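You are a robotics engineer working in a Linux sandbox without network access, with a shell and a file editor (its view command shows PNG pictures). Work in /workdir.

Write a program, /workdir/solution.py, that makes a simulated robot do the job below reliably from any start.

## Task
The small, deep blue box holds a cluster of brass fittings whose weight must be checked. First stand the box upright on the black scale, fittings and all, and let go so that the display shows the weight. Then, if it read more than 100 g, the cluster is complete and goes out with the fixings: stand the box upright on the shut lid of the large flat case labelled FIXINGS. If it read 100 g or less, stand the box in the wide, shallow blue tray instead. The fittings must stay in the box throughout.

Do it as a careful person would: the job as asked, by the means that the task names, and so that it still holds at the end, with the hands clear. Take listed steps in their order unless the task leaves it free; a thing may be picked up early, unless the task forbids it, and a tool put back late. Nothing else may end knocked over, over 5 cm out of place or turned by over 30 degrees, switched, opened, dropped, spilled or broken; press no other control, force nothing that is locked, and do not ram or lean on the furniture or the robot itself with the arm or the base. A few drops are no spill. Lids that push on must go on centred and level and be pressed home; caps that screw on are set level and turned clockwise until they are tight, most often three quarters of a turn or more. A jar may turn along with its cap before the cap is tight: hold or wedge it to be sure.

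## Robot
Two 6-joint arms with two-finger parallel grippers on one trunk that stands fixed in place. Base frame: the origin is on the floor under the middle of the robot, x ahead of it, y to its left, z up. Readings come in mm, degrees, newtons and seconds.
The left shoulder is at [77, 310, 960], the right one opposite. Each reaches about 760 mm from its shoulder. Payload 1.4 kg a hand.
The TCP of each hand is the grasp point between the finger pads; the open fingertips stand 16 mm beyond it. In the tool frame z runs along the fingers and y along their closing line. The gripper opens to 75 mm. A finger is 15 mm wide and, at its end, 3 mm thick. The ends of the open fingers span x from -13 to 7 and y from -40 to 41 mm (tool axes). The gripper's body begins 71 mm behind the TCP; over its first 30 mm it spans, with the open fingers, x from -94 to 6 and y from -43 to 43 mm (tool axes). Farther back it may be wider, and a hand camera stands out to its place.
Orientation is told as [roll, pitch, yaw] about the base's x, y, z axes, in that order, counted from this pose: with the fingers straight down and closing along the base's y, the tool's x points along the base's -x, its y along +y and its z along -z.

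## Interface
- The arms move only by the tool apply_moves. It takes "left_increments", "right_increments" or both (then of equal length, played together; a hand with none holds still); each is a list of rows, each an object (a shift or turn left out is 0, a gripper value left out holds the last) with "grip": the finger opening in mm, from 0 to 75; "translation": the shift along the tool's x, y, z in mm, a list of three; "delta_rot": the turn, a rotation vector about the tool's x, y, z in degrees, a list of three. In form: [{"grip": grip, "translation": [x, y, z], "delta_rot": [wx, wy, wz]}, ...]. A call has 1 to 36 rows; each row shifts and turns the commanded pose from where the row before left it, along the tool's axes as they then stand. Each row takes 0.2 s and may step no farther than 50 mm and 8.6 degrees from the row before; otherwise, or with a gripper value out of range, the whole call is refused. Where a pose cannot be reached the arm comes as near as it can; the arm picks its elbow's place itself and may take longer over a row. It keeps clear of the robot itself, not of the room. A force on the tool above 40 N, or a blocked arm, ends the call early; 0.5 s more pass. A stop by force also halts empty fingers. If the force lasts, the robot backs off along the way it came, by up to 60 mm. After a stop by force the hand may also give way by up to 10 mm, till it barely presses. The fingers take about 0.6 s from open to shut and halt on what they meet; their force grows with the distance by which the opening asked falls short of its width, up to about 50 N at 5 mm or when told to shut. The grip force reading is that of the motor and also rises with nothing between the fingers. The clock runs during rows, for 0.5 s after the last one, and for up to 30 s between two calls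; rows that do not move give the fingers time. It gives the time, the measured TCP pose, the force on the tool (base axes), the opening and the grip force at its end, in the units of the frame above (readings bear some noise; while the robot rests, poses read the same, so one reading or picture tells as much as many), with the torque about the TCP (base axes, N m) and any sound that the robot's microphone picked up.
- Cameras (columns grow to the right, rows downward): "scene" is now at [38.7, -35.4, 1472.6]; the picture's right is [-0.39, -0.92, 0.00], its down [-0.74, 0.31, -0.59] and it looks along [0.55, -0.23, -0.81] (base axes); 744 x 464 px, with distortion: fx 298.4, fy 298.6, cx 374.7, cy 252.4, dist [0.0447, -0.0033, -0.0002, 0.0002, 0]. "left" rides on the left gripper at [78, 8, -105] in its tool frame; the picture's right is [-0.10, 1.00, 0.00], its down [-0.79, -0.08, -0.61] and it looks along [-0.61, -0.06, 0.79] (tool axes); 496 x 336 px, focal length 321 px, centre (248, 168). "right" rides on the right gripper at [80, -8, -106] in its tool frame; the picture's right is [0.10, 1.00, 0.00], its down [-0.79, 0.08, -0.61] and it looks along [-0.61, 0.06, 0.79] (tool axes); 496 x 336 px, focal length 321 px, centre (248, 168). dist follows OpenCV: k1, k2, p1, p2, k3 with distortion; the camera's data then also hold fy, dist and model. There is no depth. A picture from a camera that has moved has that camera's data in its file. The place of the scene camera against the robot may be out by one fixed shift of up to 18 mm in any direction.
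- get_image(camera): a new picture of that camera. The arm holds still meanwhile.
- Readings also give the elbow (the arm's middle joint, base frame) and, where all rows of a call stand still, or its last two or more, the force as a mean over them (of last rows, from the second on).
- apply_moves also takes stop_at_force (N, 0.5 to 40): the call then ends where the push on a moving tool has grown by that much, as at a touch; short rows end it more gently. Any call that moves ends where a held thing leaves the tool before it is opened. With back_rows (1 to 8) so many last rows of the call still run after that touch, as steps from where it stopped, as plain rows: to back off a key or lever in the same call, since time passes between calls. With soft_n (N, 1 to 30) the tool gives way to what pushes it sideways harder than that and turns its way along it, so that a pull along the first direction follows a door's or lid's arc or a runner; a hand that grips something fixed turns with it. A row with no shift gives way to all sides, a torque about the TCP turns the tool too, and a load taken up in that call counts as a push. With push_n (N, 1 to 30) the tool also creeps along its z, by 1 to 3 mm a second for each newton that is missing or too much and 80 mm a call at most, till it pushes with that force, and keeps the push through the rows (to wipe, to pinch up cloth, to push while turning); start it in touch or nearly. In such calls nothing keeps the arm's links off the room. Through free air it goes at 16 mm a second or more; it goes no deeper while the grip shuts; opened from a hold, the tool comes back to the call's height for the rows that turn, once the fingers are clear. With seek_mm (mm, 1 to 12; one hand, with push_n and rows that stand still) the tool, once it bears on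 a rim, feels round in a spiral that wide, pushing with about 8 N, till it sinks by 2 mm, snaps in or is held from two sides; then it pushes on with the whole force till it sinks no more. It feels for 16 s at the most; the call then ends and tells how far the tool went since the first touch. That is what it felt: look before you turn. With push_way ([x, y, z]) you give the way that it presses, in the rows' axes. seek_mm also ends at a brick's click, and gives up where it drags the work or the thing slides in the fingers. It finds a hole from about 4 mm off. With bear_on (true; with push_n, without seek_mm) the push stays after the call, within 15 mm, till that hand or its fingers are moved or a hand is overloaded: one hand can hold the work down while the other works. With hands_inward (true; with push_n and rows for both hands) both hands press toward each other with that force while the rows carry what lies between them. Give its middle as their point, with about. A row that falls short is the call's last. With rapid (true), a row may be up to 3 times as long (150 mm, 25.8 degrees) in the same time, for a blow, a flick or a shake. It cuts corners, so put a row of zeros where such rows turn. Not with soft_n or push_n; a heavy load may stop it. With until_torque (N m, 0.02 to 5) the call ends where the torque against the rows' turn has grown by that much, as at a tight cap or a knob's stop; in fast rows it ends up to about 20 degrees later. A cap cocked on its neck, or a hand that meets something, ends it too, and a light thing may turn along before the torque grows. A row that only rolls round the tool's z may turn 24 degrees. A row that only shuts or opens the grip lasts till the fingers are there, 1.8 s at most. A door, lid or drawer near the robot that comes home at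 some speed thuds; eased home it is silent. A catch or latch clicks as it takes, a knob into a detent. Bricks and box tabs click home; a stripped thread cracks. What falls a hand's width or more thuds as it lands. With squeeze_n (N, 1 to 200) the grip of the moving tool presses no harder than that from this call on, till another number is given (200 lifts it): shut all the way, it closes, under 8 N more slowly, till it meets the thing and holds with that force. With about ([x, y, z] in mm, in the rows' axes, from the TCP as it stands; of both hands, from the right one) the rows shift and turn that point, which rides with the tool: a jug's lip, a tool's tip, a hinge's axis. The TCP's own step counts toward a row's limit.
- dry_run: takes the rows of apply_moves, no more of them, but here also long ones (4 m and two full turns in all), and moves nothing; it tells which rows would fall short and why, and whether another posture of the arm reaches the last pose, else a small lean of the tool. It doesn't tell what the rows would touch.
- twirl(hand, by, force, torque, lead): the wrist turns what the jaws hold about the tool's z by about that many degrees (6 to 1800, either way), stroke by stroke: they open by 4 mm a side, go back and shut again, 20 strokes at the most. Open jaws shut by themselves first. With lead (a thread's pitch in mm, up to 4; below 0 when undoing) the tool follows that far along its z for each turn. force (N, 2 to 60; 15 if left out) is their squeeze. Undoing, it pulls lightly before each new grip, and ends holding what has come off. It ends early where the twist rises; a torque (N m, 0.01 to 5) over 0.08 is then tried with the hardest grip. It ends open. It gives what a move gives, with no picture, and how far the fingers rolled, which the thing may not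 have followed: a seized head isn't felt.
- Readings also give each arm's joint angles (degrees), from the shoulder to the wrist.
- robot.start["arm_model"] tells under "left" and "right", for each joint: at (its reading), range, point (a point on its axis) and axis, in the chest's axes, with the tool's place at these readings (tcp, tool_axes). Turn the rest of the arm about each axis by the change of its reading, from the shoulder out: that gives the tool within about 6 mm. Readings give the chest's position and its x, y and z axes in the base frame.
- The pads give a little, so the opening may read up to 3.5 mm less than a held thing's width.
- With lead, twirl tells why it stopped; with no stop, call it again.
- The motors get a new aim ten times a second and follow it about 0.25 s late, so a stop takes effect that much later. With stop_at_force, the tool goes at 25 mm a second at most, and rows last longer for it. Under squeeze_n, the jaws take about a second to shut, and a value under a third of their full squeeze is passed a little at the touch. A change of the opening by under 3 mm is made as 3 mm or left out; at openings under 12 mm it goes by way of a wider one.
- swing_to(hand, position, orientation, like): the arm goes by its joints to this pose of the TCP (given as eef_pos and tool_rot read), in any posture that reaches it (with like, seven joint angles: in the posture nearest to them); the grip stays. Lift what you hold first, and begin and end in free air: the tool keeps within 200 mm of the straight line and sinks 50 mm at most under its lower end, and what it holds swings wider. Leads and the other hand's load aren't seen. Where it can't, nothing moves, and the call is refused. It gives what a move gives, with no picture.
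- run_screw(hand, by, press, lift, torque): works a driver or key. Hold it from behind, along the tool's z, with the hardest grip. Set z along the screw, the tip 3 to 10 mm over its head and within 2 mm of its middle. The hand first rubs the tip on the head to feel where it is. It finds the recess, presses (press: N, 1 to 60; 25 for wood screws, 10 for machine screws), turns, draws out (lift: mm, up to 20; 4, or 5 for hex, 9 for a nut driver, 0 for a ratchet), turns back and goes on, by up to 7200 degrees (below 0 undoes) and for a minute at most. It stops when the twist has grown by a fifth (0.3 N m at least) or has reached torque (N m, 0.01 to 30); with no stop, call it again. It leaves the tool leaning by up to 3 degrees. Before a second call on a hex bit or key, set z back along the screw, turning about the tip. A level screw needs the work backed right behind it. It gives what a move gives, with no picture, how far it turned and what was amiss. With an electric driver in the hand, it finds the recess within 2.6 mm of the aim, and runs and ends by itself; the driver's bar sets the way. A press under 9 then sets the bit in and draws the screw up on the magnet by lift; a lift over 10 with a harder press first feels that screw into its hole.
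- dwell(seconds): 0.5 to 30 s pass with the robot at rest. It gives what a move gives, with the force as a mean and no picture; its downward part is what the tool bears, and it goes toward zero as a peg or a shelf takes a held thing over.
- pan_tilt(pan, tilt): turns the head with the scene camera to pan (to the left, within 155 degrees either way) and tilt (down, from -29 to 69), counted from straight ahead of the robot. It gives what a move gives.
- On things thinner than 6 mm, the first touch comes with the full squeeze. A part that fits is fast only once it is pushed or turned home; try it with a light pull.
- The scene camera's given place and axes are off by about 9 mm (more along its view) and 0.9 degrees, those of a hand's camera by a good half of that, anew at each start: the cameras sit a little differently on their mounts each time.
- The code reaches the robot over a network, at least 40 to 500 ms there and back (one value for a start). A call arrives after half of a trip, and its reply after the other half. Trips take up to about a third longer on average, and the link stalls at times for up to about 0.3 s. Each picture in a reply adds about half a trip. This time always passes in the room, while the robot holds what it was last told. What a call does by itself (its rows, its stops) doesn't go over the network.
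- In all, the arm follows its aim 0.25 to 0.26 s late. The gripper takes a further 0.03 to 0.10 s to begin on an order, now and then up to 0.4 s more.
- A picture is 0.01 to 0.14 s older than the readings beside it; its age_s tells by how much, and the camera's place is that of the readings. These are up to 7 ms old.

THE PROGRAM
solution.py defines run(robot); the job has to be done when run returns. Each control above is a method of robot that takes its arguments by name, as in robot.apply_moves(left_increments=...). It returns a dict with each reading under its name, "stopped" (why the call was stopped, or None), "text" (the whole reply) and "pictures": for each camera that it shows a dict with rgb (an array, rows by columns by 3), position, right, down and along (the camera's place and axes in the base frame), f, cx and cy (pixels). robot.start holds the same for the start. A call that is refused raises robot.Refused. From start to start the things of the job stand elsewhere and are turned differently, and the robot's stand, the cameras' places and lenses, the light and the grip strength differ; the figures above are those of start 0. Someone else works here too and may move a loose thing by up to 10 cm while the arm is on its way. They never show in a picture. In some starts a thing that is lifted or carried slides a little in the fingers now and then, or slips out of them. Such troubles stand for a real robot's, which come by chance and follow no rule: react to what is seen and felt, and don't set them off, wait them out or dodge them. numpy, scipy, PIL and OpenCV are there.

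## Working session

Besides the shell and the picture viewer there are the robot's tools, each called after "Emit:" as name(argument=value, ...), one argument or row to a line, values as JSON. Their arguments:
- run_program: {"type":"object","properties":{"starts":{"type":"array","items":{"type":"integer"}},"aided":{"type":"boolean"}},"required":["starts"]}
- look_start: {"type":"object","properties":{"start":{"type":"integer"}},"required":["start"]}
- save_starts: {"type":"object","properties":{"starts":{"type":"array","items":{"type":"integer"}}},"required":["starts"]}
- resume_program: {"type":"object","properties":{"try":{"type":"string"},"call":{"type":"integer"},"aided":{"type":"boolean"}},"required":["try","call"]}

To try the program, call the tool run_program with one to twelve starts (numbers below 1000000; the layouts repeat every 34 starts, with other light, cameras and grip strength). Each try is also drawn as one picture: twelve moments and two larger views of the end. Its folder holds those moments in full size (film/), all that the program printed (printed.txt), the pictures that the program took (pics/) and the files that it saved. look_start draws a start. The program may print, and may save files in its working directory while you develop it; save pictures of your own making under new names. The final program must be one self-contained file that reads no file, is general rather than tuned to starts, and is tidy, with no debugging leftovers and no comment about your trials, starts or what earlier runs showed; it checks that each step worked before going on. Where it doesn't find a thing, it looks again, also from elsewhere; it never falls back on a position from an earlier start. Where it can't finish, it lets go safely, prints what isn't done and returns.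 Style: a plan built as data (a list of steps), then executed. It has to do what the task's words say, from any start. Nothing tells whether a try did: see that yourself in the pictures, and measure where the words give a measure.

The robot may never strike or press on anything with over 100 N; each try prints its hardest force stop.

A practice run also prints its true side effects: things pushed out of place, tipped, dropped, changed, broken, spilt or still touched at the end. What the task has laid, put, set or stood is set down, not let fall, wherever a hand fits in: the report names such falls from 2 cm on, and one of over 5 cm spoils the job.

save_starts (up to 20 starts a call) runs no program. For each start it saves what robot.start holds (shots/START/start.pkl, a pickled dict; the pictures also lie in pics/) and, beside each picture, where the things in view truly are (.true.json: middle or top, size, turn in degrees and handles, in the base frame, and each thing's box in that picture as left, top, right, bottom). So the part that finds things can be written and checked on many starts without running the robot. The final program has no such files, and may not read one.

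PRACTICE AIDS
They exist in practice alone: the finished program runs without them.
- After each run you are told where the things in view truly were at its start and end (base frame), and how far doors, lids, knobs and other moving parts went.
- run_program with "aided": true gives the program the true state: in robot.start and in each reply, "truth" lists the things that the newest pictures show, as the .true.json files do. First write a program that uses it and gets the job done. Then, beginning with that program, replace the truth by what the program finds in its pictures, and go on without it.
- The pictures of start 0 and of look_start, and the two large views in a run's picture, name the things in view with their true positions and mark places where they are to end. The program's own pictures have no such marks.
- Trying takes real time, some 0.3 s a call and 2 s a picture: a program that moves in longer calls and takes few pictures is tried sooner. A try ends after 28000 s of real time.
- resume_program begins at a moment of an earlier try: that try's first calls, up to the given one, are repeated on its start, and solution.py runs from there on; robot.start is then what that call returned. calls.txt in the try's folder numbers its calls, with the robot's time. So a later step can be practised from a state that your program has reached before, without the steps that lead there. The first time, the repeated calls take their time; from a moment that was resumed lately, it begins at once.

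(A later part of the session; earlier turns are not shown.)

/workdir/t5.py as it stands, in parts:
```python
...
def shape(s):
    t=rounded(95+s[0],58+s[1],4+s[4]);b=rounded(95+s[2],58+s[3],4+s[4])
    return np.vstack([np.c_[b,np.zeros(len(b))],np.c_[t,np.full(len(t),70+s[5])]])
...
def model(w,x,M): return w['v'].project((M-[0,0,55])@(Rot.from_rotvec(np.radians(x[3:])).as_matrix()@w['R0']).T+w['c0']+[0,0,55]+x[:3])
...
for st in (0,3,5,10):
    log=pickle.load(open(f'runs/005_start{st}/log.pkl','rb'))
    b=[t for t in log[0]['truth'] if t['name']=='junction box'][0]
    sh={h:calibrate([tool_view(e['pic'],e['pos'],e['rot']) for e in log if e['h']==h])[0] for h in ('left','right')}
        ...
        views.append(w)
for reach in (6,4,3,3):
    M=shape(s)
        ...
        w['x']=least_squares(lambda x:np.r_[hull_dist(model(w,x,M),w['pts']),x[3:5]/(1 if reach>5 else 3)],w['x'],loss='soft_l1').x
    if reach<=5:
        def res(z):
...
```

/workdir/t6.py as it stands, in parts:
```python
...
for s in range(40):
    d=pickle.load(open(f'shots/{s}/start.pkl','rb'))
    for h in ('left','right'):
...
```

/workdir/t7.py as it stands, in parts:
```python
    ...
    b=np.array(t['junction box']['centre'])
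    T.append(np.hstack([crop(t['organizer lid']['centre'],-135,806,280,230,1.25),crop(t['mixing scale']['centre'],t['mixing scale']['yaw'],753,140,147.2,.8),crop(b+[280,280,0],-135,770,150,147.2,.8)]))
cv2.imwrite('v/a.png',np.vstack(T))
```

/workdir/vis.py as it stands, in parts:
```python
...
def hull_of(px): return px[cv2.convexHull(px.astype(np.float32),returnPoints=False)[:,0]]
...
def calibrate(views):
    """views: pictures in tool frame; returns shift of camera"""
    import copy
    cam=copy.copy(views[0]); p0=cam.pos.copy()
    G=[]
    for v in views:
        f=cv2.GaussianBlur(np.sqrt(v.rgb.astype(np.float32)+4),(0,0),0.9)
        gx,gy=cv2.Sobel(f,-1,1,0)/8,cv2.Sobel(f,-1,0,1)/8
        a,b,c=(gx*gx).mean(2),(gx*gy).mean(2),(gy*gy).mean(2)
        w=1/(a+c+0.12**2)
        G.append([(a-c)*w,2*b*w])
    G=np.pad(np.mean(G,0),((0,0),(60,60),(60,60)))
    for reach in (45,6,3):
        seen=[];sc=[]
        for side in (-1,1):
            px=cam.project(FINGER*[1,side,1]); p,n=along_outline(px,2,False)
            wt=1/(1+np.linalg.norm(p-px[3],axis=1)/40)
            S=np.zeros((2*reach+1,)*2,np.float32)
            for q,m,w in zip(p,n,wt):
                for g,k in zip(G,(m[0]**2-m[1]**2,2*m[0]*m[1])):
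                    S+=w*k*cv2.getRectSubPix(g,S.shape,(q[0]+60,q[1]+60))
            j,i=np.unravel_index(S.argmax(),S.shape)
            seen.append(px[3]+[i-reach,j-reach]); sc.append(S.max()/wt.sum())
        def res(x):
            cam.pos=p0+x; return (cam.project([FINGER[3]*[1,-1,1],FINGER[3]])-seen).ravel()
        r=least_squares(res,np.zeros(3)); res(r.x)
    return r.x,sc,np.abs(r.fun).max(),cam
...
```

View /workdir/v/a.png

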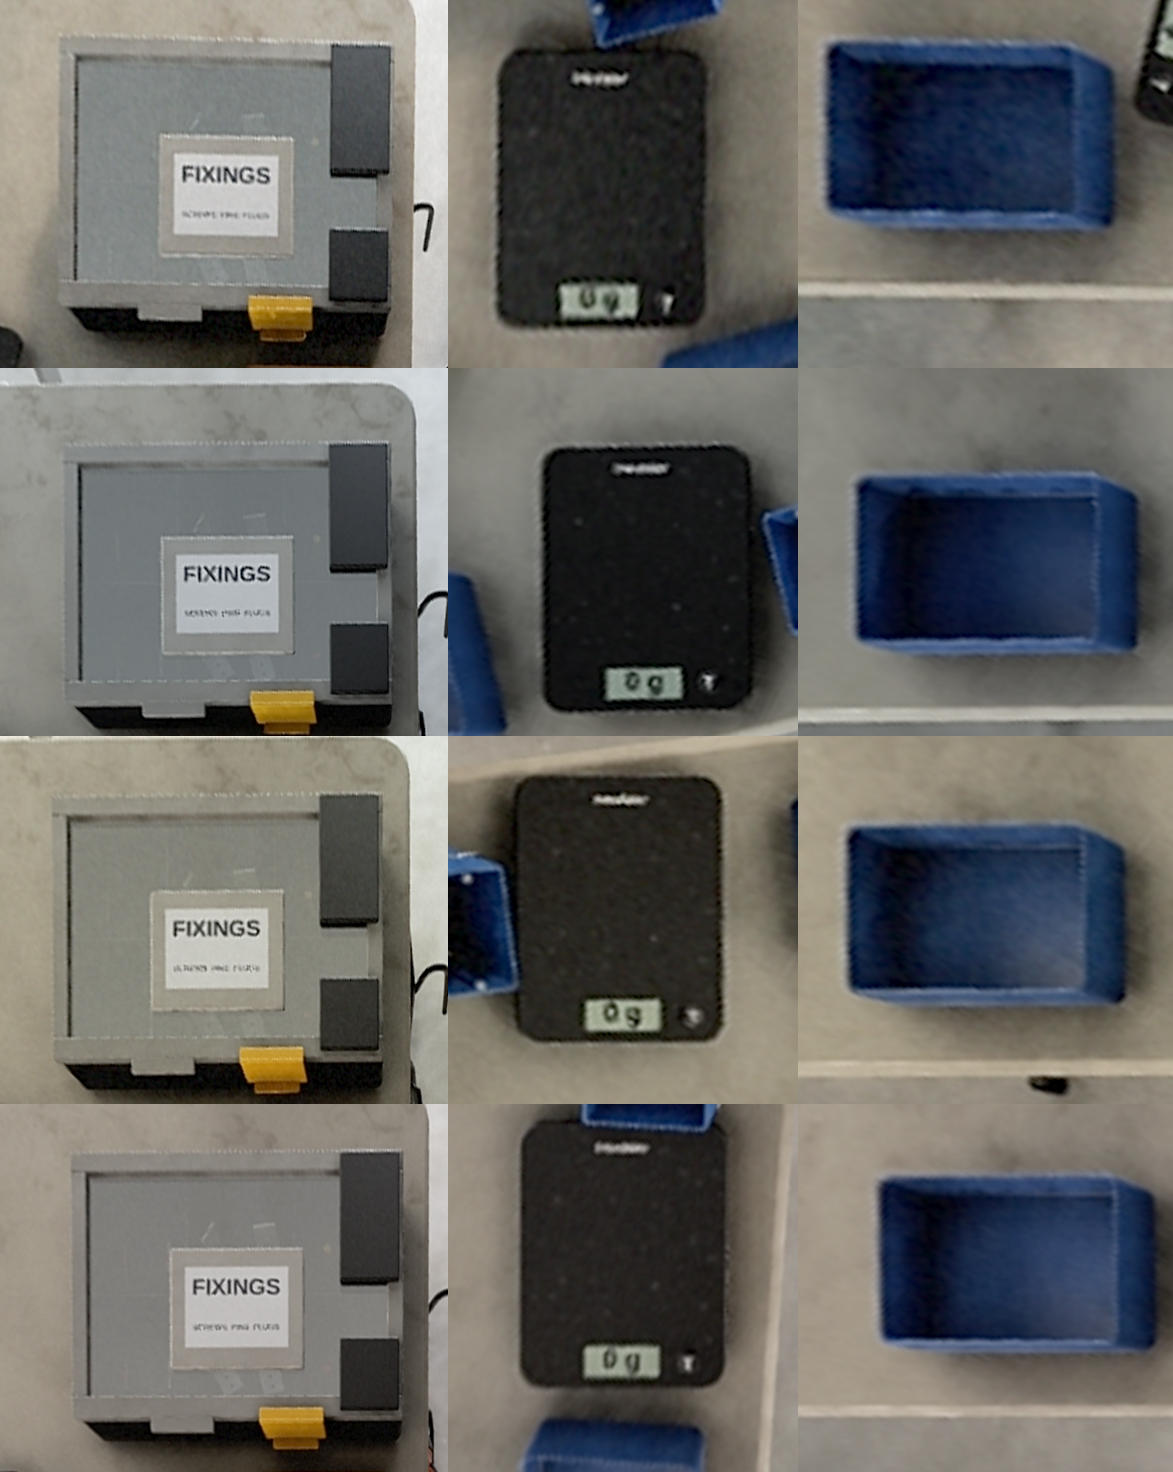

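```bash
cd /workdir; sed -i 's/^for reach in (6,4,3,3):/for reach in (6,4):/; s/    if reach<=5:/    if 0:/' t5.py; cat >> t5.py <<'E'
tiles=[]
for w in views:
    if w['st'] in (3,10) and w['k'] in (1,2,3,7,14,4):
        im=cv2.resize((255*(w['v'].rgb[...,::-1]/255.)**.7).astype(np.uint8),None,fx=2,fy=2,interpolation=cv2.INTER_CUBIC)
        px=model(w,w['x'],M)
        cv2.polylines(im,[((hull_of(px)*2+.5)*16).astype(np.int32)],True,(0,255,0),1,cv2.LINE_AA,4)
        for q in w['pts']: cv2.circle(im,tuple((q*2+.5).round().astype(int).tolist()),1,(0,0,255),-1)
        c=px.mean(0)*2; tiles.append(cv2.getRectSubPix(im,(370,400),(c[0],max(c[1],199))))
cv2.imwrite('v/a.png',np.vstack([np.hstack(tiles[i:i+4]) for i in range(0,12,4)]))
E
python3 t5.py
```

```text
0 1 [-0.5 -5.6 -1.5] hand rot [0.4 3.  7.8] tcp [-0.2 -4.1  5.2]
0 2 [ 2.5 -4.3 -0.9] hand rot [-0.8  2.2  7.8] tcp [-3.4  1.5  1.6]
0 3 [ 6.7 -0.9 -0.9] hand rot [-3.7  2.9  5.5] tcp [-6.6  1.5  0.6]
0 4 [ 7.4  0.3 -4.5] hand rot [-0.8  7.6  4.4] tcp [-2.9 -2.5  9.3]
0 7 [ 0.7  0.4 -3.5] hand rot [-4.7 14.4 12.2] tcp [23.4  3.5  8.2]
0 8 [-11.    8.5  -2.7] hand rot [-1.4  0.   7.9] tcp [-1.1 -2.7  0.5]
0 14 [-4.3 -5.5 -4.9] hand rot [-21.7  19.7   1.3] tcp [53.8 57.1 45.9]
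3 1 [ 6.4 -3.3  4.2] hand rot [ 2.2  4.1 -1.2] tcp [ 5.9 -1.2  2.8]
3 2 [ 3.7 -8.9  4.1] hand rot [ 2.2  3.6 -0.9] tcp [ 2.6  5.9 -0.8]
3 3 [ 2.4 -3.9  9.3] hand rot [ 1.3  2.5 -0.8] tcp [ 0.8  3.  -6.8]
3 4 [-0.  -2.2 10.7] hand rot [ 2.3  3.9 -1.6] tcp [ 3.5  1.7 -7. ]
3 7 [  4.3 -11.5   4.4] hand rot [-2.8 11.2 -0.7] tcp [13.6 16.2 -0.1]
3 8 [ 8.3 -7.3  1.8] hand rot [ 0.8  4.3 -1.1] tcp [2.  6.1 1. ]
3 14 [ -1.2 -16.2  -5.8] hand rot [-16.8  24.2   8.5] tcp [68.3 49.3 44. ]
5 1 [ 6.6 -5.6  3. ] hand rot [1.8 4.  0.8] tcp [ 3.4 -0.1  3.5]
5 2 [ 4.2 -8.3  2.6] hand rot [1.3 3.5 1.1] tcp [0.6 5.7 0.1]
5 3 [ 3.8 -4.1  6.6] hand rot [0.3 3.2 0.6] tcp [-0.9  3.4 -4.4]
5 4 [ 2.4 -2.4  6.5] hand rot [ 1.9  4.9 -0.8] tcp [ 1.6  1.6 -2.2]
5 7 [ 5.2 -5.6  0.4] hand rot [ 2.3 10.4  5.1] tcp [12.  -0.6  4.5]
5 8 [ 3.3 -7.7 -0.1] hand rot [-0.8  1.5  1.8] tcp [-4.5  7.6 -0.4]
5 14 [-2.4  2.6  4.6] hand rot [-21.8  21.7   0.5] tcp [54.  48.3 41.8]
10 1 [-0.7  2.5 -3. ] hand rot [0.2 1.1 1.6] tcp [ 2.  -4.8  4.4]
10 2 [-0.1  0.7 -1.9] hand rot [-0.9  0.   1.7] tcp [-0.7 -0.1  1.5]
10 3 [ 1.4  2.7 -3.3] hand rot [-1.1  0.1  1.1] tcp [-1.8 -2.   2.8]
10 4 [ 2.7  3.4 -6.1] hand rot [-0.3  1.3 -0.3] tcp [-1.4 -3.   6.7]
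10 7 [ 1.9  2.6 -5.1] hand rot [0.1 7.7 6. ] tcp [11.8 -5.6  8.7]
10 14 [-3.   9.4  8.3] hand rot [-22.1  21.    1.5] tcp [53.6 40.  40.5]
```

View /workdir/v/a.png

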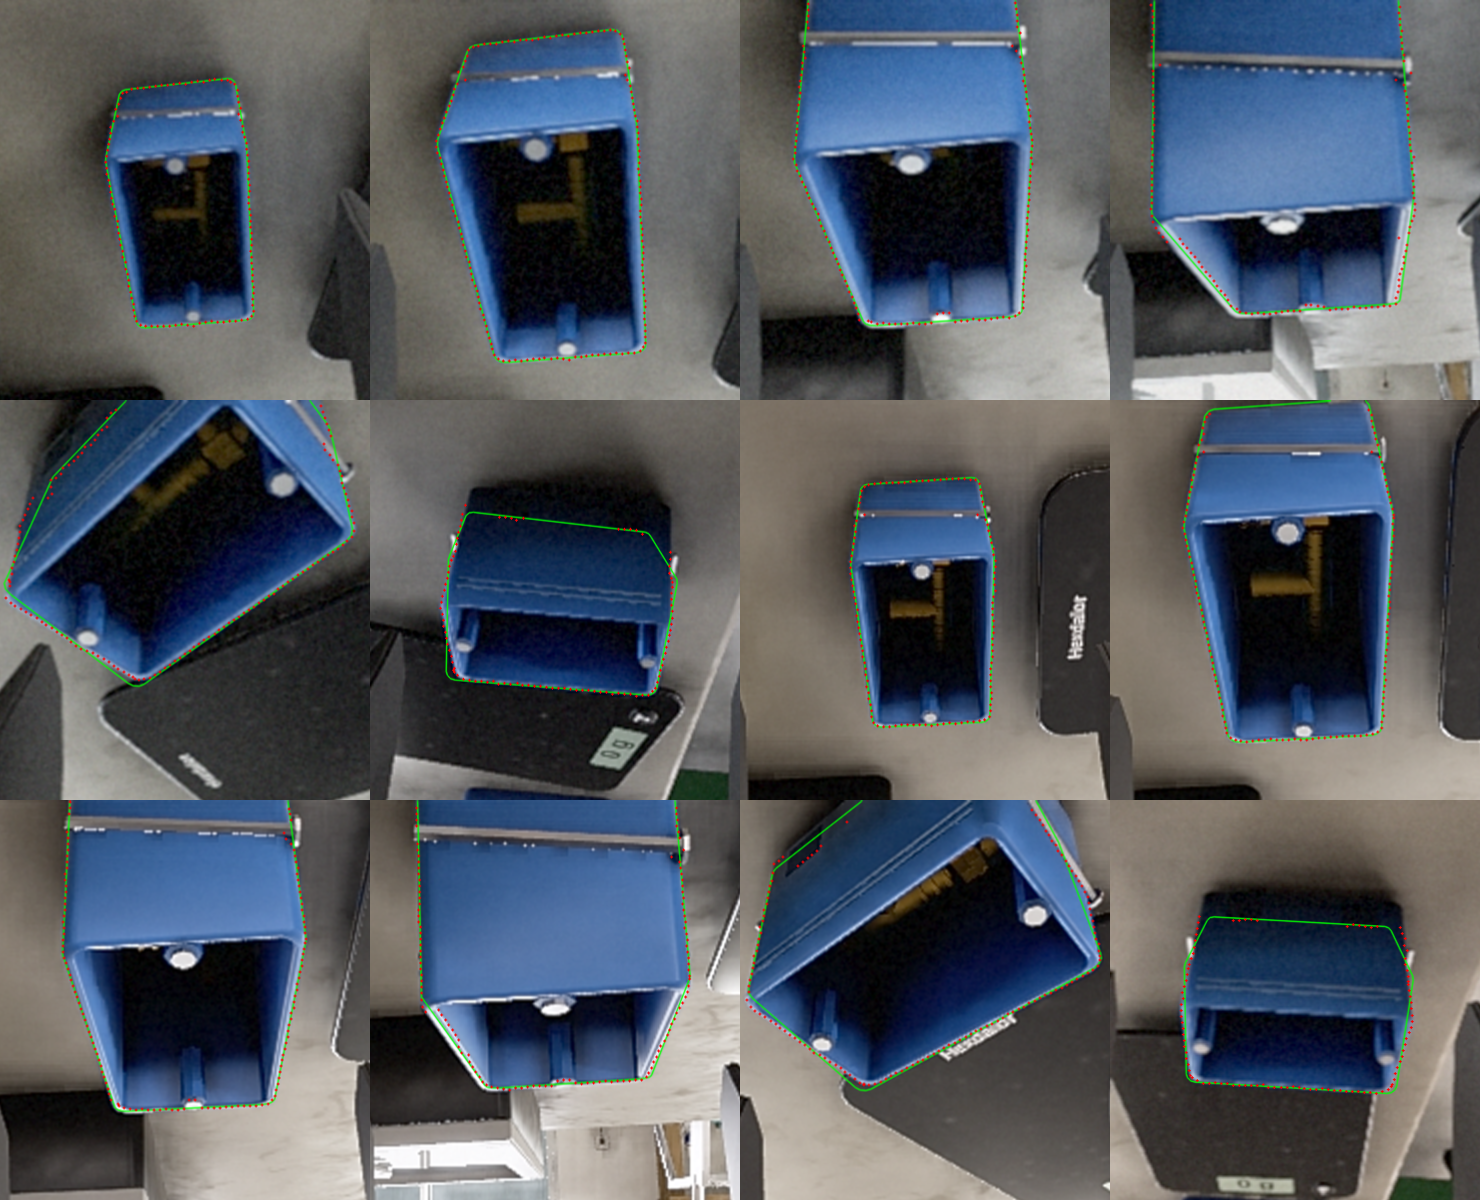

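```bash
mkdir -p /workdir/src; cd /workdir; cat > src/a_head.py <<'E'
"""Weigh the small blue box on the scale and put it where its weight says.

Lengths are in mm and angles in degrees, in the base frame unless told otherwise.
The head camera finds the things; the hand camera, calibrated on the fingertips,
guides each grasp, watches the box in the fingers and reads the display.
"""
from dataclasses import dataclass, replace

import cv2
import numpy as np
from scipy.ndimage import map_coordinates
from scipy.optimize import least_squares
from scipy.spatial.transform import Rotation

# The bench and the things on it. Rectangles are (x, y, length, width) in the thing's own frame.
BENCH_Z = 735.0
WORK_AREA = (200.0, 1050.0, -600.0, 700.0)
BOX_L, BOX_W, BOX_H = 95.0, 58.0, 70.0
SCALE_L, SCALE_W, SCALE_Z = 170.0, 220.0, BENCH_Z + 18
DISPLAY = (0.0, -89.0, 62.0, 27.0)
LID_L, LID_W, LID_Z = 412.0, 336.0, BENCH_Z + 70
LABEL = (0.0, -30.0, 130.0, 104.0)
LATCH = (67.0, -177.0, 76.0, 38.0)
LID_PADS = ((168.0, 77.0, 72.0, 160.0), (168.0, -116.0, 72.0, 88.0))
TRAY_L, TRAY_W, TRAY_H = 200.0, 135.0, 38.0
LIMIT_G = 100

# Outline of one open finger as its camera sees it, in tool axes; FINGER[3] is the tip.
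FINGER = np.array([[15.7, 52.3, -51.5], [12.4, 42.2, -18.3], [9.4, 39.4, 12.5], [8.5, 37.5, 13.5],
                   [0, 37.5, 13.7], [-4.6, 37.5, 12.5], [-18, 37.5, -5], [-28, 37.5, -19]])
OPEN = 75.0
UP = np.array([0.0, 0.0, 1.0])
FINGERS_DOWN = np.diag([-1.0, 1.0, -1.0])


class Failed(Exception):
    """A step could not be done."""


# ---------------------------------------------------------------- geometry

def turn(rotvec):
    return Rotation.from_rotvec(rotvec, degrees=True).as_matrix()


def rotvec_of(matrix):
    return Rotation.from_matrix(matrix).as_rotvec(degrees=True)


def tool_axes(azimuth, tilt):
    """Fingers leaning from straight down towards the azimuth, closing horizontally."""
    return turn([0, 0, azimuth]) @ turn([0, -tilt, 0]) @ FINGERS_DOWN


def heading(azimuth):
    return np.array([np.cos(np.radians(azimuth)), np.sin(np.radians(azimuth)), 0.0])


def azimuth_of(vector):
    return float(np.degrees(np.arctan2(vector[1], vector[0])))


def wrap(angle, period=360.0):
    return (angle + period / 2) % period - period / 2


def rounded_rect(length, width, radius):
    arc = np.linspace(0, np.pi / 2, 4)
    return np.vstack([np.c_[sx * (length / 2 - radius) + radius * np.cos(arc + k * np.pi / 2),
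                            sy * (width / 2 - radius) + radius * np.sin(arc + k * np.pi / 2)]
                      for k, (sx, sy) in enumerate(((1, 1), (-1, 1), (-1, -1), (1, -1)))])


def ring(length, width, radius, z):
    outline = rounded_rect(length, width, radius)
    return np.c_[outline, np.full(len(outline), z)]


def prism(length, width, height, radius):
    return np.vstack([ring(length, width, radius, 0), ring(length, width, radius, height)])


BOX_SHAPE = prism(BOX_L, BOX_W, BOX_H, 4)
BOX_MOUTH = ring(BOX_L - 5, BOX_W - 5, 3, BOX_H)
TRAY_SHAPE = prism(TRAY_L, TRAY_W, TRAY_H, 10)


@dataclass
class Pose:
    """A frame: its origin and its axes (columns)."""
    at: np.ndarray
    axes: np.ndarray

    @staticmethod
    def upright(at, yaw):
        return Pose(np.array(at, float), turn([0, 0, yaw]))

    @property
    def yaw(self):
        return azimuth_of(self.axes[:, 0])

    def place(self, points):
        return np.asarray(points, float) @ self.axes.T + self.at

    def local(self, points):
        return (np.asarray(points, float) - self.at) @ self.axes

    def inverse(self):
        return Pose(-self.at @ self.axes, self.axes.T)

    def shifted(self, shift):
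        return Pose(self.at + shift, self.axes)

    def __matmul__(self, other):
        return Pose(self.place(other.at), self.axes @ other.axes)


@dataclass
class View:
    """A picture with the pose and lens of its camera."""
    rgb: np.ndarray
    pose: Pose
    matrix: np.ndarray
    dist: np.ndarray

    @staticmethod
    def of(picture):
        axes = Rotation.from_matrix(np.array([picture[k] for k in ("right", "down", "along")], float).T)
        matrix = np.array([[picture["f"], 0, picture["cx"] - 0.5],
                           [0, picture.get("fy", picture["f"]), picture["cy"] - 0.5], [0, 0, 1]])
        return View(np.asarray(picture["rgb"]), Pose(np.array(picture["position"], float), axes.as_matrix()),
                    matrix, np.array(picture.get("dist", np.zeros(5)), float))

    def project(self, points):
        local = self.pose.local(points)
        xy = local[..., :2] / np.maximum(local[..., 2:], 1.0)
        r2 = np.minimum((xy ** 2).sum(-1, keepdims=True), 4)
        xy = xy * (1 + self.dist[0] * r2 + self.dist[1] * r2 ** 2 + self.dist[4] * r2 ** 3)
        return xy * np.diag(self.matrix)[:2] + self.matrix[:2, 2]

    def rays(self, pixels):
        xy = cv2.undistortPoints(np.asarray(pixels, float).reshape(-1, 1, 2), self.matrix, self.dist)[:, 0]
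        return np.c_[xy, np.ones(len(xy))] @ self.pose.axes.T

    def on_level(self, pixels, z):
        rays = self.rays(pixels)
        return self.pose.at + rays * ((z - self.pose.at[2]) / np.minimum(rays[:, 2:], -1e-3))

    def flatten(self, image, frame, xs, ys, interpolation=cv2.INTER_LINEAR):
        """The image as it lies on the grid xs by ys in the frame's plane."""
        x, y = np.meshgrid(xs, ys)
        pixels = self.project(frame.place(np.dstack([x, y, 0 * x]))).astype(np.float32)
        return cv2.remap(image, pixels[..., 0], pixels[..., 1], interpolation)

E
cat > src/b_vision.py <<'E'

# ---------------------------------------------------------------- finding things

def balanced(rgb, blur):
    """The picture, smoothed and freed of its colour cast; most of the room is grey."""
    image = cv2.GaussianBlur(rgb.astype(np.float32), (0, 0), blur)
    sample = image[::4, ::4].reshape(-1, 3) + 1
    sample = sample[(sample.min(1) > 25) & (sample.max(1) < 240) & (sample.max(1) < 1.5 * sample.min(1))]
    if len(sample) > 200:
        image /= np.median(sample / sample.mean(1, keepdims=True), axis=0).astype(np.float32)
    return image


def blueness(rgb):
    """From 0 (not blue) to 1 (surely blue)."""
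    image = balanced(rgb, 0.8)
    red, green, blue = cv2.split(image)
    strength = np.minimum(blue - red, 2.5 * (blue - green)) / (blue + red + 14)
    return np.clip((strength - 0.12) / 0.16, 0, 1)


def hull_of(pixels):
    return pixels[cv2.convexHull(pixels.astype(np.float32), returnPoints=False)[:, 0]]


def along_line(pixels, step, closed=True):
    """Evenly spaced points on a polyline, with their normals (outward on a hull)."""
    start, end = (pixels, np.roll(pixels, -1, 0)) if closed else (pixels[:-1], pixels[1:])
    lengths = np.linalg.norm(end - start, axis=1) + 1e-9
    marks = np.r_[0, np.cumsum(lengths)]
    stations = np.linspace(0, marks[-1], int(min(marks[-1] / step, 600)) + 3)[1:-1]
    i = np.searchsorted(marks, stations) - 1
    tangents = (end - start)[i] / lengths[i, None]
    return start[i] + tangents * (stations - marks[i])[:, None], np.c_[tangents[:, 1], -tangents[:, 0]]


def outside_hull(pixels, points):
    """Signed distance of points from the convex hull of pixels."""
    hull = hull_of(pixels)
    edges = np.roll(hull, -1, 0) - hull
    normals = np.c_[edges[:, 1], -edges[:, 0]] / (np.linalg.norm(edges, axis=1, keepdims=True) + 1e-9)
    return (points @ normals.T - (hull * normals).sum(1)).max(1)


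def filled(size, pixels):
    mask = np.zeros(size, np.uint8)
    cv2.fillConvexPoly(mask, np.round(np.clip(hull_of(pixels), -4000, 4000) * 8).astype(np.int32), 1, shift=3)
    return mask


def edges_near(field, pixels, reach, sign=1, hidden=None):
    """Where the field falls (sign -1: rises) outward across the hull, and how many places were tried."""
    points, normals = along_line(hull_of(pixels), 3)
    offsets = np.arange(-reach - 1, reach + 1.01, 0.5)
    probes = points[:, None] + normals[:, None] * offsets[:, None]
    tried = ((probes > 0) & (probes < np.array(field.shape[::-1]) - 1)).all((1, 2))
    if hidden is not None:
        tried &= map_coordinates(hidden, [points[:, 1], points[:, 0]], order=0) == 0
    profile = sign * map_coordinates(field, [probes[..., 1], probes[..., 0]], order=1, mode="nearest")
    fall = profile[:, :-4] - profile[:, 4:]
    found = tried & (fall.max(1) > 7)
    return (points + normals * offsets[2:-2][fall.argmax(1), None])[found], int(tried.sum())


def match_blue(view, blue, shape, mouth, near, yaws, radius, hidden=None):
    """Best upright place of a blue, open-topped shape within radius (mm) of near: (score, pose)."""
    evidence = (2 * blue - 1) * (1 if hidden is None else 1 - hidden)
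    middle = np.array(near, float) + UP * shape[:, 2].max() / 2
    depth = max(view.pose.local(middle)[2], 60.0)
    zoom = min(1.0, 0.5 * depth / view.matrix[0, 0])
    evidence = cv2.resize(evidence.astype(np.float32), None, fx=zoom, fy=zoom, interpolation=cv2.INTER_AREA)
    pixels_per_mm = zoom * view.matrix[0, 0] / depth
    span = int(np.linalg.norm(shape, axis=1).max() * pixels_per_mm * 1.5) + 8
    reach = int(radius * pixels_per_mm) + 2
    centre = view.project(middle)
    corner = np.round((centre + 0.5) * zoom - 0.5) - span
    size = (2 * span + 1, 2 * span + 1)
    window = cv2.warpAffine(evidence, np.c_[np.eye(2), reach - corner], (size[0] + 2 * reach,) * 2)
    kernel = cv2.getStructuringElement(cv2.MORPH_ELLIPSE, (2 * int(7 * pixels_per_mm + 1) + 1,) * 2)
    best = (-1.0, None, 0.0)
    for yaw in yaws:
        pose = Pose.upright(near, yaw)
        body, hole = (filled(size, (view.project(pose.place(part)) + 0.5) * zoom - 0.5 - corner).astype(np.float32)
                      for part in (shape, mouth))
        halo, walls = cv2.dilate(body, kernel) - body, body * (1 - 0.8 * hole)
        template = walls / max(walls.sum(), 1) - halo / max(halo.sum(), 1)
        _, score, _, spot = cv2.minMaxLoc(cv2.matchTemplate(window, template, cv2.TM_CCORR))
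        if score / 2 > best[0]:
            best = (score / 2, centre + (np.array(spot) - reach) / zoom, yaw)
    score, pixel, yaw = best
    return score, Pose.upright(np.r_[view.on_level(pixel, middle[2])[0, :2], near[2]], yaw)


def fit_box(view, model, spreads, reaches, hidden=None):
    """Fit the box's outline and mouth to the picture's blue edges.

    model(x) gives the box's pose for parameters x, each of which may stray from 0 by about its spread.
    Returns x and the share of the visible outline that lies on an edge.
    """
    image = balanced(view.rgb, 0.7)
    field = image[..., 2] - image[..., 0]
    x, share = np.zeros(len(spreads)), 0.0
    for reach in reaches:
        outline, tried = edges_near(field, view.project(model(x).place(BOX_SHAPE)), reach, 1, hidden)
        mouth = edges_near(field, view.project(model(x).place(BOX_MOUTH)), reach, -1, hidden)[0]
        if len(outline) < 12:
            return x, 0.0
        weight, slack = 6 / np.sqrt(len(outline)), max(1.0, reach / 3)

        def misfit(x):
            pose = model(x)
            gaps = np.r_[outside_hull(view.project(pose.place(BOX_SHAPE)), outline),
                         outside_hull(view.project(pose.place(BOX_MOUTH)), mouth)] / slack
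            gaps = np.sign(gaps) * np.sqrt(np.log1p(gaps ** 2))
            gaps[len(outline):] *= 0.3
            return np.r_[weight * gaps, x / spreads]

        x = least_squares(misfit, x, x_scale=spreads, diff_step=None, max_nfev=15).x
        share = np.sum(np.abs(outside_hull(view.project(model(x).place(BOX_SHAPE)), outline)) < 2) / tried
    return x, share


def in_work_area(point):
    return WORK_AREA[0] < point[0] < WORK_AREA[1] and WORK_AREA[2] < point[1] < WORK_AREA[3]


def blue_spots(view, blue, z):
    """Places at height z where sizeable blue patches lie."""
    count, _, stats, centres = cv2.connectedComponentsWithStats((blue > 0.5).astype(np.uint8))
    spots = [view.on_level(centres[i], z)[0] for i in range(1, count) if stats[i, cv2.CC_STAT_AREA] > 60]
    return [spot for spot in spots if in_work_area(spot)]


def find_box(view, level):
    """The box in a head picture; level(point) gives the height that a thing there stands on."""
    blue = blueness(view.rgb)
    best = None
    for spot in blue_spots(view, blue, BENCH_Z + BOX_H / 2):
        pose = Pose.upright(spot, 0)
        for radius in (150, 25):
            near = np.r_[pose.at[:2], level(pose.at)]
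            score, pose = match_blue(view, blue, BOX_SHAPE, BOX_MOUTH, near, np.arange(0, 180, 10), radius)

        def model(x):
            return Pose.upright(pose.at + [x[0], x[1], x[2]], pose.yaw + x[3])

        x, share = fit_box(view, model, np.array([20, 20, 0.1, 20.0]), (3, 2, 2))
        if score > 0.55 and share > 0.55 and (best is None or score + share > best[0]):
            best = (score + share, model(x))
    return best and best[1]


def find_tray(view):
    blue = blueness(view.rgb)
    best = (0.7, None)
    for spot in blue_spots(view, blue, BENCH_Z + TRAY_H / 2):
        pose = Pose.upright(np.r_[spot[:2], BENCH_Z], 0)
        for radius in (100, 20):
            score, pose = match_blue(view, blue, TRAY_SHAPE, TRAY_SHAPE / 100, pose.at, np.arange(0, 180, 4), radius)
        best = max(best, (score, pose), key=lambda found: found[0])
    return best[1]


def match_flat(view, fields, z, rate, near=None):
    """Best pose of a flat pattern at height z: (score, pose).

    rate(mean) scores every place at once; mean(name, rect) averages a field over a rectangle of the pattern.
    """
    def search(centre, half, step, yaws):
        grid = np.arange(-half, half + step / 2, step)
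        flat = view.flatten(np.dstack(list(fields.values())), Pose.upright(centre, 0), grid, grid)
        middle, size = (len(grid) - 1) / 2, (len(grid),) * 2
        best = (-np.inf, None)
        for yaw in yaws:
            turned = cv2.warpAffine(flat, cv2.getRotationMatrix2D((middle, middle), float(yaw), 1), size)
            layers = dict(zip(fields, cv2.split(turned)))

            def mean(name, rect):
                window = tuple(2 * int(side / step / 2) + 1 for side in rect[2:])
                shift = np.array([[1, 0, -rect[0] / step], [0, 1, -rect[1] / step]])
                return cv2.warpAffine(cv2.blur(layers[name], window), shift, size)

            _, score, _, (column, row) = cv2.minMaxLoc(rate(mean))
            if score > best[0]:
                best = (score, Pose.upright(Pose.upright(centre, yaw).place([grid[column], grid[row], 0]), yaw))
        return best

    if near is None:
        centre, half = np.array([np.mean(WORK_AREA[:2]), np.mean(WORK_AREA[2:]), z]), 750
    else:
        centre, half = np.r_[near[:2], z], 400
    _, rough = search(centre, half, 6, np.arange(0, 360, 6))
    return search(rough.at, 260, 2, rough.yaw + np.arange(-6, 6.1, 1.5))


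def shade_fields(view):
    """Per-pixel cues, judged against the typical brightness of the work area."""
    image = balanced(view.rgb, 0.6)
    grey = image.mean(2)
    area = view.flatten(grey, Pose.upright([0, 0, BENCH_Z], 0), np.arange(400, 900, 10), np.arange(-300, 400, 10))
    shade = np.log((grey + 5) / (np.median(area[area > 0]) + 5)) if area.any() else 0 * grey
    known = 1 - cv2.dilate(blueness(view.rgb), np.ones((3, 3)))
    yellow = (np.minimum(image[..., 0], 1.3 * image[..., 1]) - image[..., 2]) / (image[..., 0] + 15)
    return {"shade": shade, "dark": np.clip(-(shade + 0.65) / 0.3, -1, 1) * known,
            "yellow": np.clip((yellow - 0.45) / 0.2, 0, 1)}


def find_scale(view, near=None):
    """The scale's top: a black plate with a pale display at one end and a maker's name at the other."""
    def rate(mean):
        sides = [(s * (SCALE_L / 2 + 12), 0, 14, SCALE_W - 40) for s in (-1, 1)]
        ends = [(0, s * (SCALE_W / 2 + 12), SCALE_L - 40, 14) for s in (-1, 1)]
        border = sum(mean("dark", rect) for rect in sides + ends) / 4
        plate = mean("dark", (0, 5, SCALE_L - 6, SCALE_W - 70))
        corners = sum(mean("dark", (s * 58, t * 88, 40, 34)) for s in (-1, 1) for t in (-1, 1)) / 4
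        return 0.35 * plate + 0.2 * corners - 0.3 * border - 0.15 * mean("dark", DISPLAY)

    score, pose = match_flat(view, shade_fields(view), SCALE_Z, rate, near)
    return pose if score > 0.6 else None


def find_lid(view, near=None):
    """The case's lid: a white, lettered label, a yellow latch and two dark pads."""
    def rate(mean):
        x, y, length, width = LABEL
        paper = mean("shade", (x, y - 20, length - 8, width - 48))
        around = [(x - length / 2 - 10, y, 14, width), (x + length / 2 + 10, y, 14, width),
                  (x, y - width / 2 - 10, length, 14), (x, y + width / 2 + 10, length, 14)]
        label = sum(np.clip(paper - mean("shade", rect), -0.3, 0.3) for rect in around) / 1.2
        pads = sum(np.clip(paper - mean("shade", rect), 0, 1) for rect in LID_PADS) / 2
        return 0.5 * label + 0.35 * mean("yellow", LATCH) + 0.15 * pads

    score, pose = match_flat(view, shade_fields(view), LID_Z, rate, near)
    return pose if score > 0.55 else None


def fingertip_shift(views):
    """How far the hand camera truly sits from its given place, from the open fingers in its pictures.

    The views are in tool axes. Returns the shift and how well the fingers matched (0 to 1).
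    """
    directions = []
    for view in views:
        image = cv2.GaussianBlur(np.sqrt(view.rgb.astype(np.float32) + 4), (0, 0), 0.9)
        gx, gy = cv2.Sobel(image, -1, 1, 0) / 8, cv2.Sobel(image, -1, 0, 1) / 8
        xx, xy, yy = (gx * gx).mean(2), (gx * gy).mean(2), (gy * gy).mean(2)
        directions.append(np.array([xx - yy, 2 * xy]) / (xx + yy + 0.015))
    directions = np.mean(directions, axis=0)
    tips = np.array([FINGER[3] * [1, side, 1] for side in (-1, 1)])

    def camera(shift):
        return replace(views[0], pose=views[0].pose.shifted(shift))

    shift = np.zeros(3)
    for reach in (48, 6, 3):
        seen, scores = [], []
        for side in (-1, 1):
            outline = camera(shift).project(FINGER * [1, side, 1])
            points, normals = along_line(outline, 2, closed=False)
            weights = 1 / (1 + np.linalg.norm(points - outline[3], axis=1) / 40)
            votes = sum(weight * factor * cv2.getRectSubPix(layer, (2 * reach + 1,) * 2, tuple(point))
                        for point, (nx, ny), weight in zip(points, normals, weights / weights.sum())
                        for layer, factor in zip(directions, (nx * nx - ny * ny, 2 * nx * ny)))
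            _, score, _, spot = cv2.minMaxLoc(votes)
            seen.append(outline[3] + spot - reach)
            scores.append(score)
        shift = least_squares(lambda s: (camera(s).project(tips) - seen).ravel(), shift).x
    return shift, min(scores)

E
cat > t8.py <<'E'
import pickle,json,time,sys
src=open('src/a_head.py').read()+open('src/b_vision.py').read()
src=src.replace("    return pose if score >","    SC.append(round(score,2))\n    return pose if score >").replace("        if score > 0.55 and share","        SC.append((round(score,2),round(float(share),2)))\n        if score > 0.55 and share")
SC=[]
exec(src)
np.set_printoptions(precision=0,suppress=True,linewidth=170)
items=[]
for st in (0,3,5,10):
    log=pickle.load(open(f'runs/005_start{st}/log.pkl','rb')); items.append((f'p{st}',log[0]['pic'],log[0]['truth']))
for s in range(int(sys.argv[1]),int(sys.argv[2])):
    items.append((s,pickle.load(open(f'shots/{s}/start.pkl','rb'))['pictures']['scene'],json.load(open(f'shots/{s}/pics/000_scene.true.json'))['things']))
for n,p,T in items:
    T={t['name']:t for t in T}; v=View.of(p); SC.clear(); t0=time.time()
    b=find_box(v,lambda p:BENCH_Z); s=find_scale(v); l=find_lid(v) if isinstance(n,str) else None; tr=find_tray(v)
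    def e(p,t,yaw,per): return None if p is None else np.r_[p.at[:2]-t['centre'][:2],wrap(p.yaw-yaw,per)]
    B=T['junction box']
    print(n,'box',e(b,B,135,180),'scale',e(s,T['mixing scale'],T['mixing scale']['yaw'],360),'lid',e(l,T['organizer lid'],-135,360),'tray',e(tr,B,45,180),SC,'%.1f'%(time.time()-t0))
E
python3 t8.py 0 30
```

```text
p0 box [ 13. -11.   0.] scale [ 10. -10.  -3.] lid [ 10. -14.  -0.] tray [325. 266.  -1.] [(0.46, 0.49), (0.84, 0.91), 0.81, 0.96] 1.0
p3 box [-21.   9.   0.] scale [-27.   4.  -2.] lid [-17.   7.   0.] tray [284. 291.   3.] [(0.48, 0.4), (0.82, 0.77), 0.79, 0.97] 1.0
p5 box [-2.  9.  1.] scale [-12.   7.   2.] lid [1. 7. 0.] tray [301. 287.  -1.] [(0.47, 0.42), (0.84, 0.94), 0.84, 0.98] 1.0
p10 box [-11. -16.   0.] scale [-23. -21.  -2.] lid [ -4. -15.   2.] tray [288. 255.  -1.] [(0.47, 0.39), (0.79, 0.82), 0.73, 0.96] 1.0
0 box [ 11. -22.  -1.] scale [  7. -25.  -2.] lid None tray [318. 253.  -1.] [(0.49, 0.56), (0.84, 0.94), 0.83] 0.7
1 box [-5.  7.  0.] scale [-12.  -0.   4.] lid None tray None [(0.76, 0.51), (0.8, 0.89), 0.7] 0.8
2 box [ 4. -5. -0.] scale [ -1. -41.  87.] lid None tray None [(0.5, 0.26), (0.82, 0.92), 0.66] 0.7
3 box [-19.  10.   0.] scale [-23.   4.  -1.] lid None tray [285. 292.   3.] [(0.51, 0.39), (0.81, 0.72), 0.84] 0.8
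4 box [ 6.  1. -0.] scale [ 4. -3. -2.] lid None tray [309. 278.  -1.] [(0.47, 0.43), (0.84, 0.94), 0.85] 0.7
5 box [-4.  8.  1.] scale [-16.   6.   4.] lid None tray [295. 283.  -1.] [(0.48, 0.46), (0.84, 0.89), 0.84] 0.7
6 box [-18.  12.  -0.] scale None lid None tray None [(0.12, 0.0), (0.74, 0.55), 0.53] 0.7
7 box [-11. -20.   1.] scale None lid None tray None [(0.78, 0.91), 0.59] 0.5
8 box [-4.  9.  1.] scale [-5. 12.  0.] lid None tray [304. 295.   3.] [(0.47, 0.26), (0.83, 0.88), 0.79] 0.7
9 box None scale None lid None tray None [(0.61, 0.54), 0.48] 0.5
10 box [-11. -14.  -0.] scale [-20. -18.  -1.] lid None tray [288. 260.  -1.] [(0.48, 0.55), (0.81, 0.76), 0.84] 0.8
11 box [ -2. -12.  -0.] scale None lid None tray None [(0.84, 0.96), 0.52] 0.5
12 box [16.  6. -0.] scale [10.  6.  1.] lid None tray [321. 286.  -1.] [(0.48, 0.54), (0.85, 0.85), 0.84] 0.8
13 box [-0.  0.  0.] scale None lid None tray None [(0.57, 0.42), (0.82, 0.78), 0.55] 0.7
14 box [-10. -22.   1.] scale [-16. -28.  -2.] lid None tray [293. 257.   3.] [(0.48, 0.45), (0.81, 0.77), 0.84] 0.8
15 box [  8. -13.  -1.] scale None lid None tray None [(0.35, 0.26), (0.79, 0.69), 0.58] 0.9
16 box [ 6. -2. -0.] scale [-665. -510.  -35.] lid None tray [323. 282.  -1.] [(0.49, 0.43), (0.86, 0.85), 0.65] 0.9
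17 box None scale None lid None tray None [(0.25, 0.0), (0.55, 0.59), 0.48] 0.8
18 box [17.  5. -0.] scale [12.  6. -1.] lid None tray None [(0.49, 0.28), (0.5, 0.26), (0.79, 0.78), 0.75] 1.1
19 box None scale None lid None tray None [(0.66, 0.45), 0.47] 0.6
20 box [-8.  5. -9.] scale None lid None tray None [(0.64, 0.58), (0.64, 0.63), 0.49] 1.0
21 box [ 7.  4. -1.] scale None lid None tray None [(0.22, 0.0), (0.66, 0.62), 0.5] 0.8
22 box [-3. -5. -3.] scale [ -9. -14.  -2.] lid None tray [303. 267.  -1.] [(0.49, 0.49), (0.85, 1.0), 0.8] 0.9
23 box [-10.   4.   0.] scale [-26.  -5.   5.] lid None tray [285. 279.  -1.] [(0.48, 0.26), (0.8, 0.94), 0.77] 0.9
24 box [ 21. -12.   1.] scale [ 17. -15.   3.] lid None tray [339. 272.  -1.] [(0.5, 0.42), (0.81, 0.79), 0.79] 1.0
25 box [ 1.  9. -0.] scale [-3.  8.  0.] lid None tray [312. 297.   3.] [(0.48, 0.56), (0.82, 0.92), 0.88] 0.9
26 box [ 8. -5. -0.] scale [ -5. -41.  90.] lid None tray None [(0.53, 0.38), (0.82, 0.88), 0.67] 0.8
27 box None scale None lid None tray None [(0.64, 0.5), 0.46] 0.7
28 box [ 2. -0. -0.] scale None lid None tray None [(0.82, 0.73), 0.51] 0.7
29 box [-26.  11.  -5.] scale [-44.   6.  -0.] lid None tray [262. 283.  -1.] [(0.47, 0.57), (0.78, 0.87), 0.83] 0.9
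```

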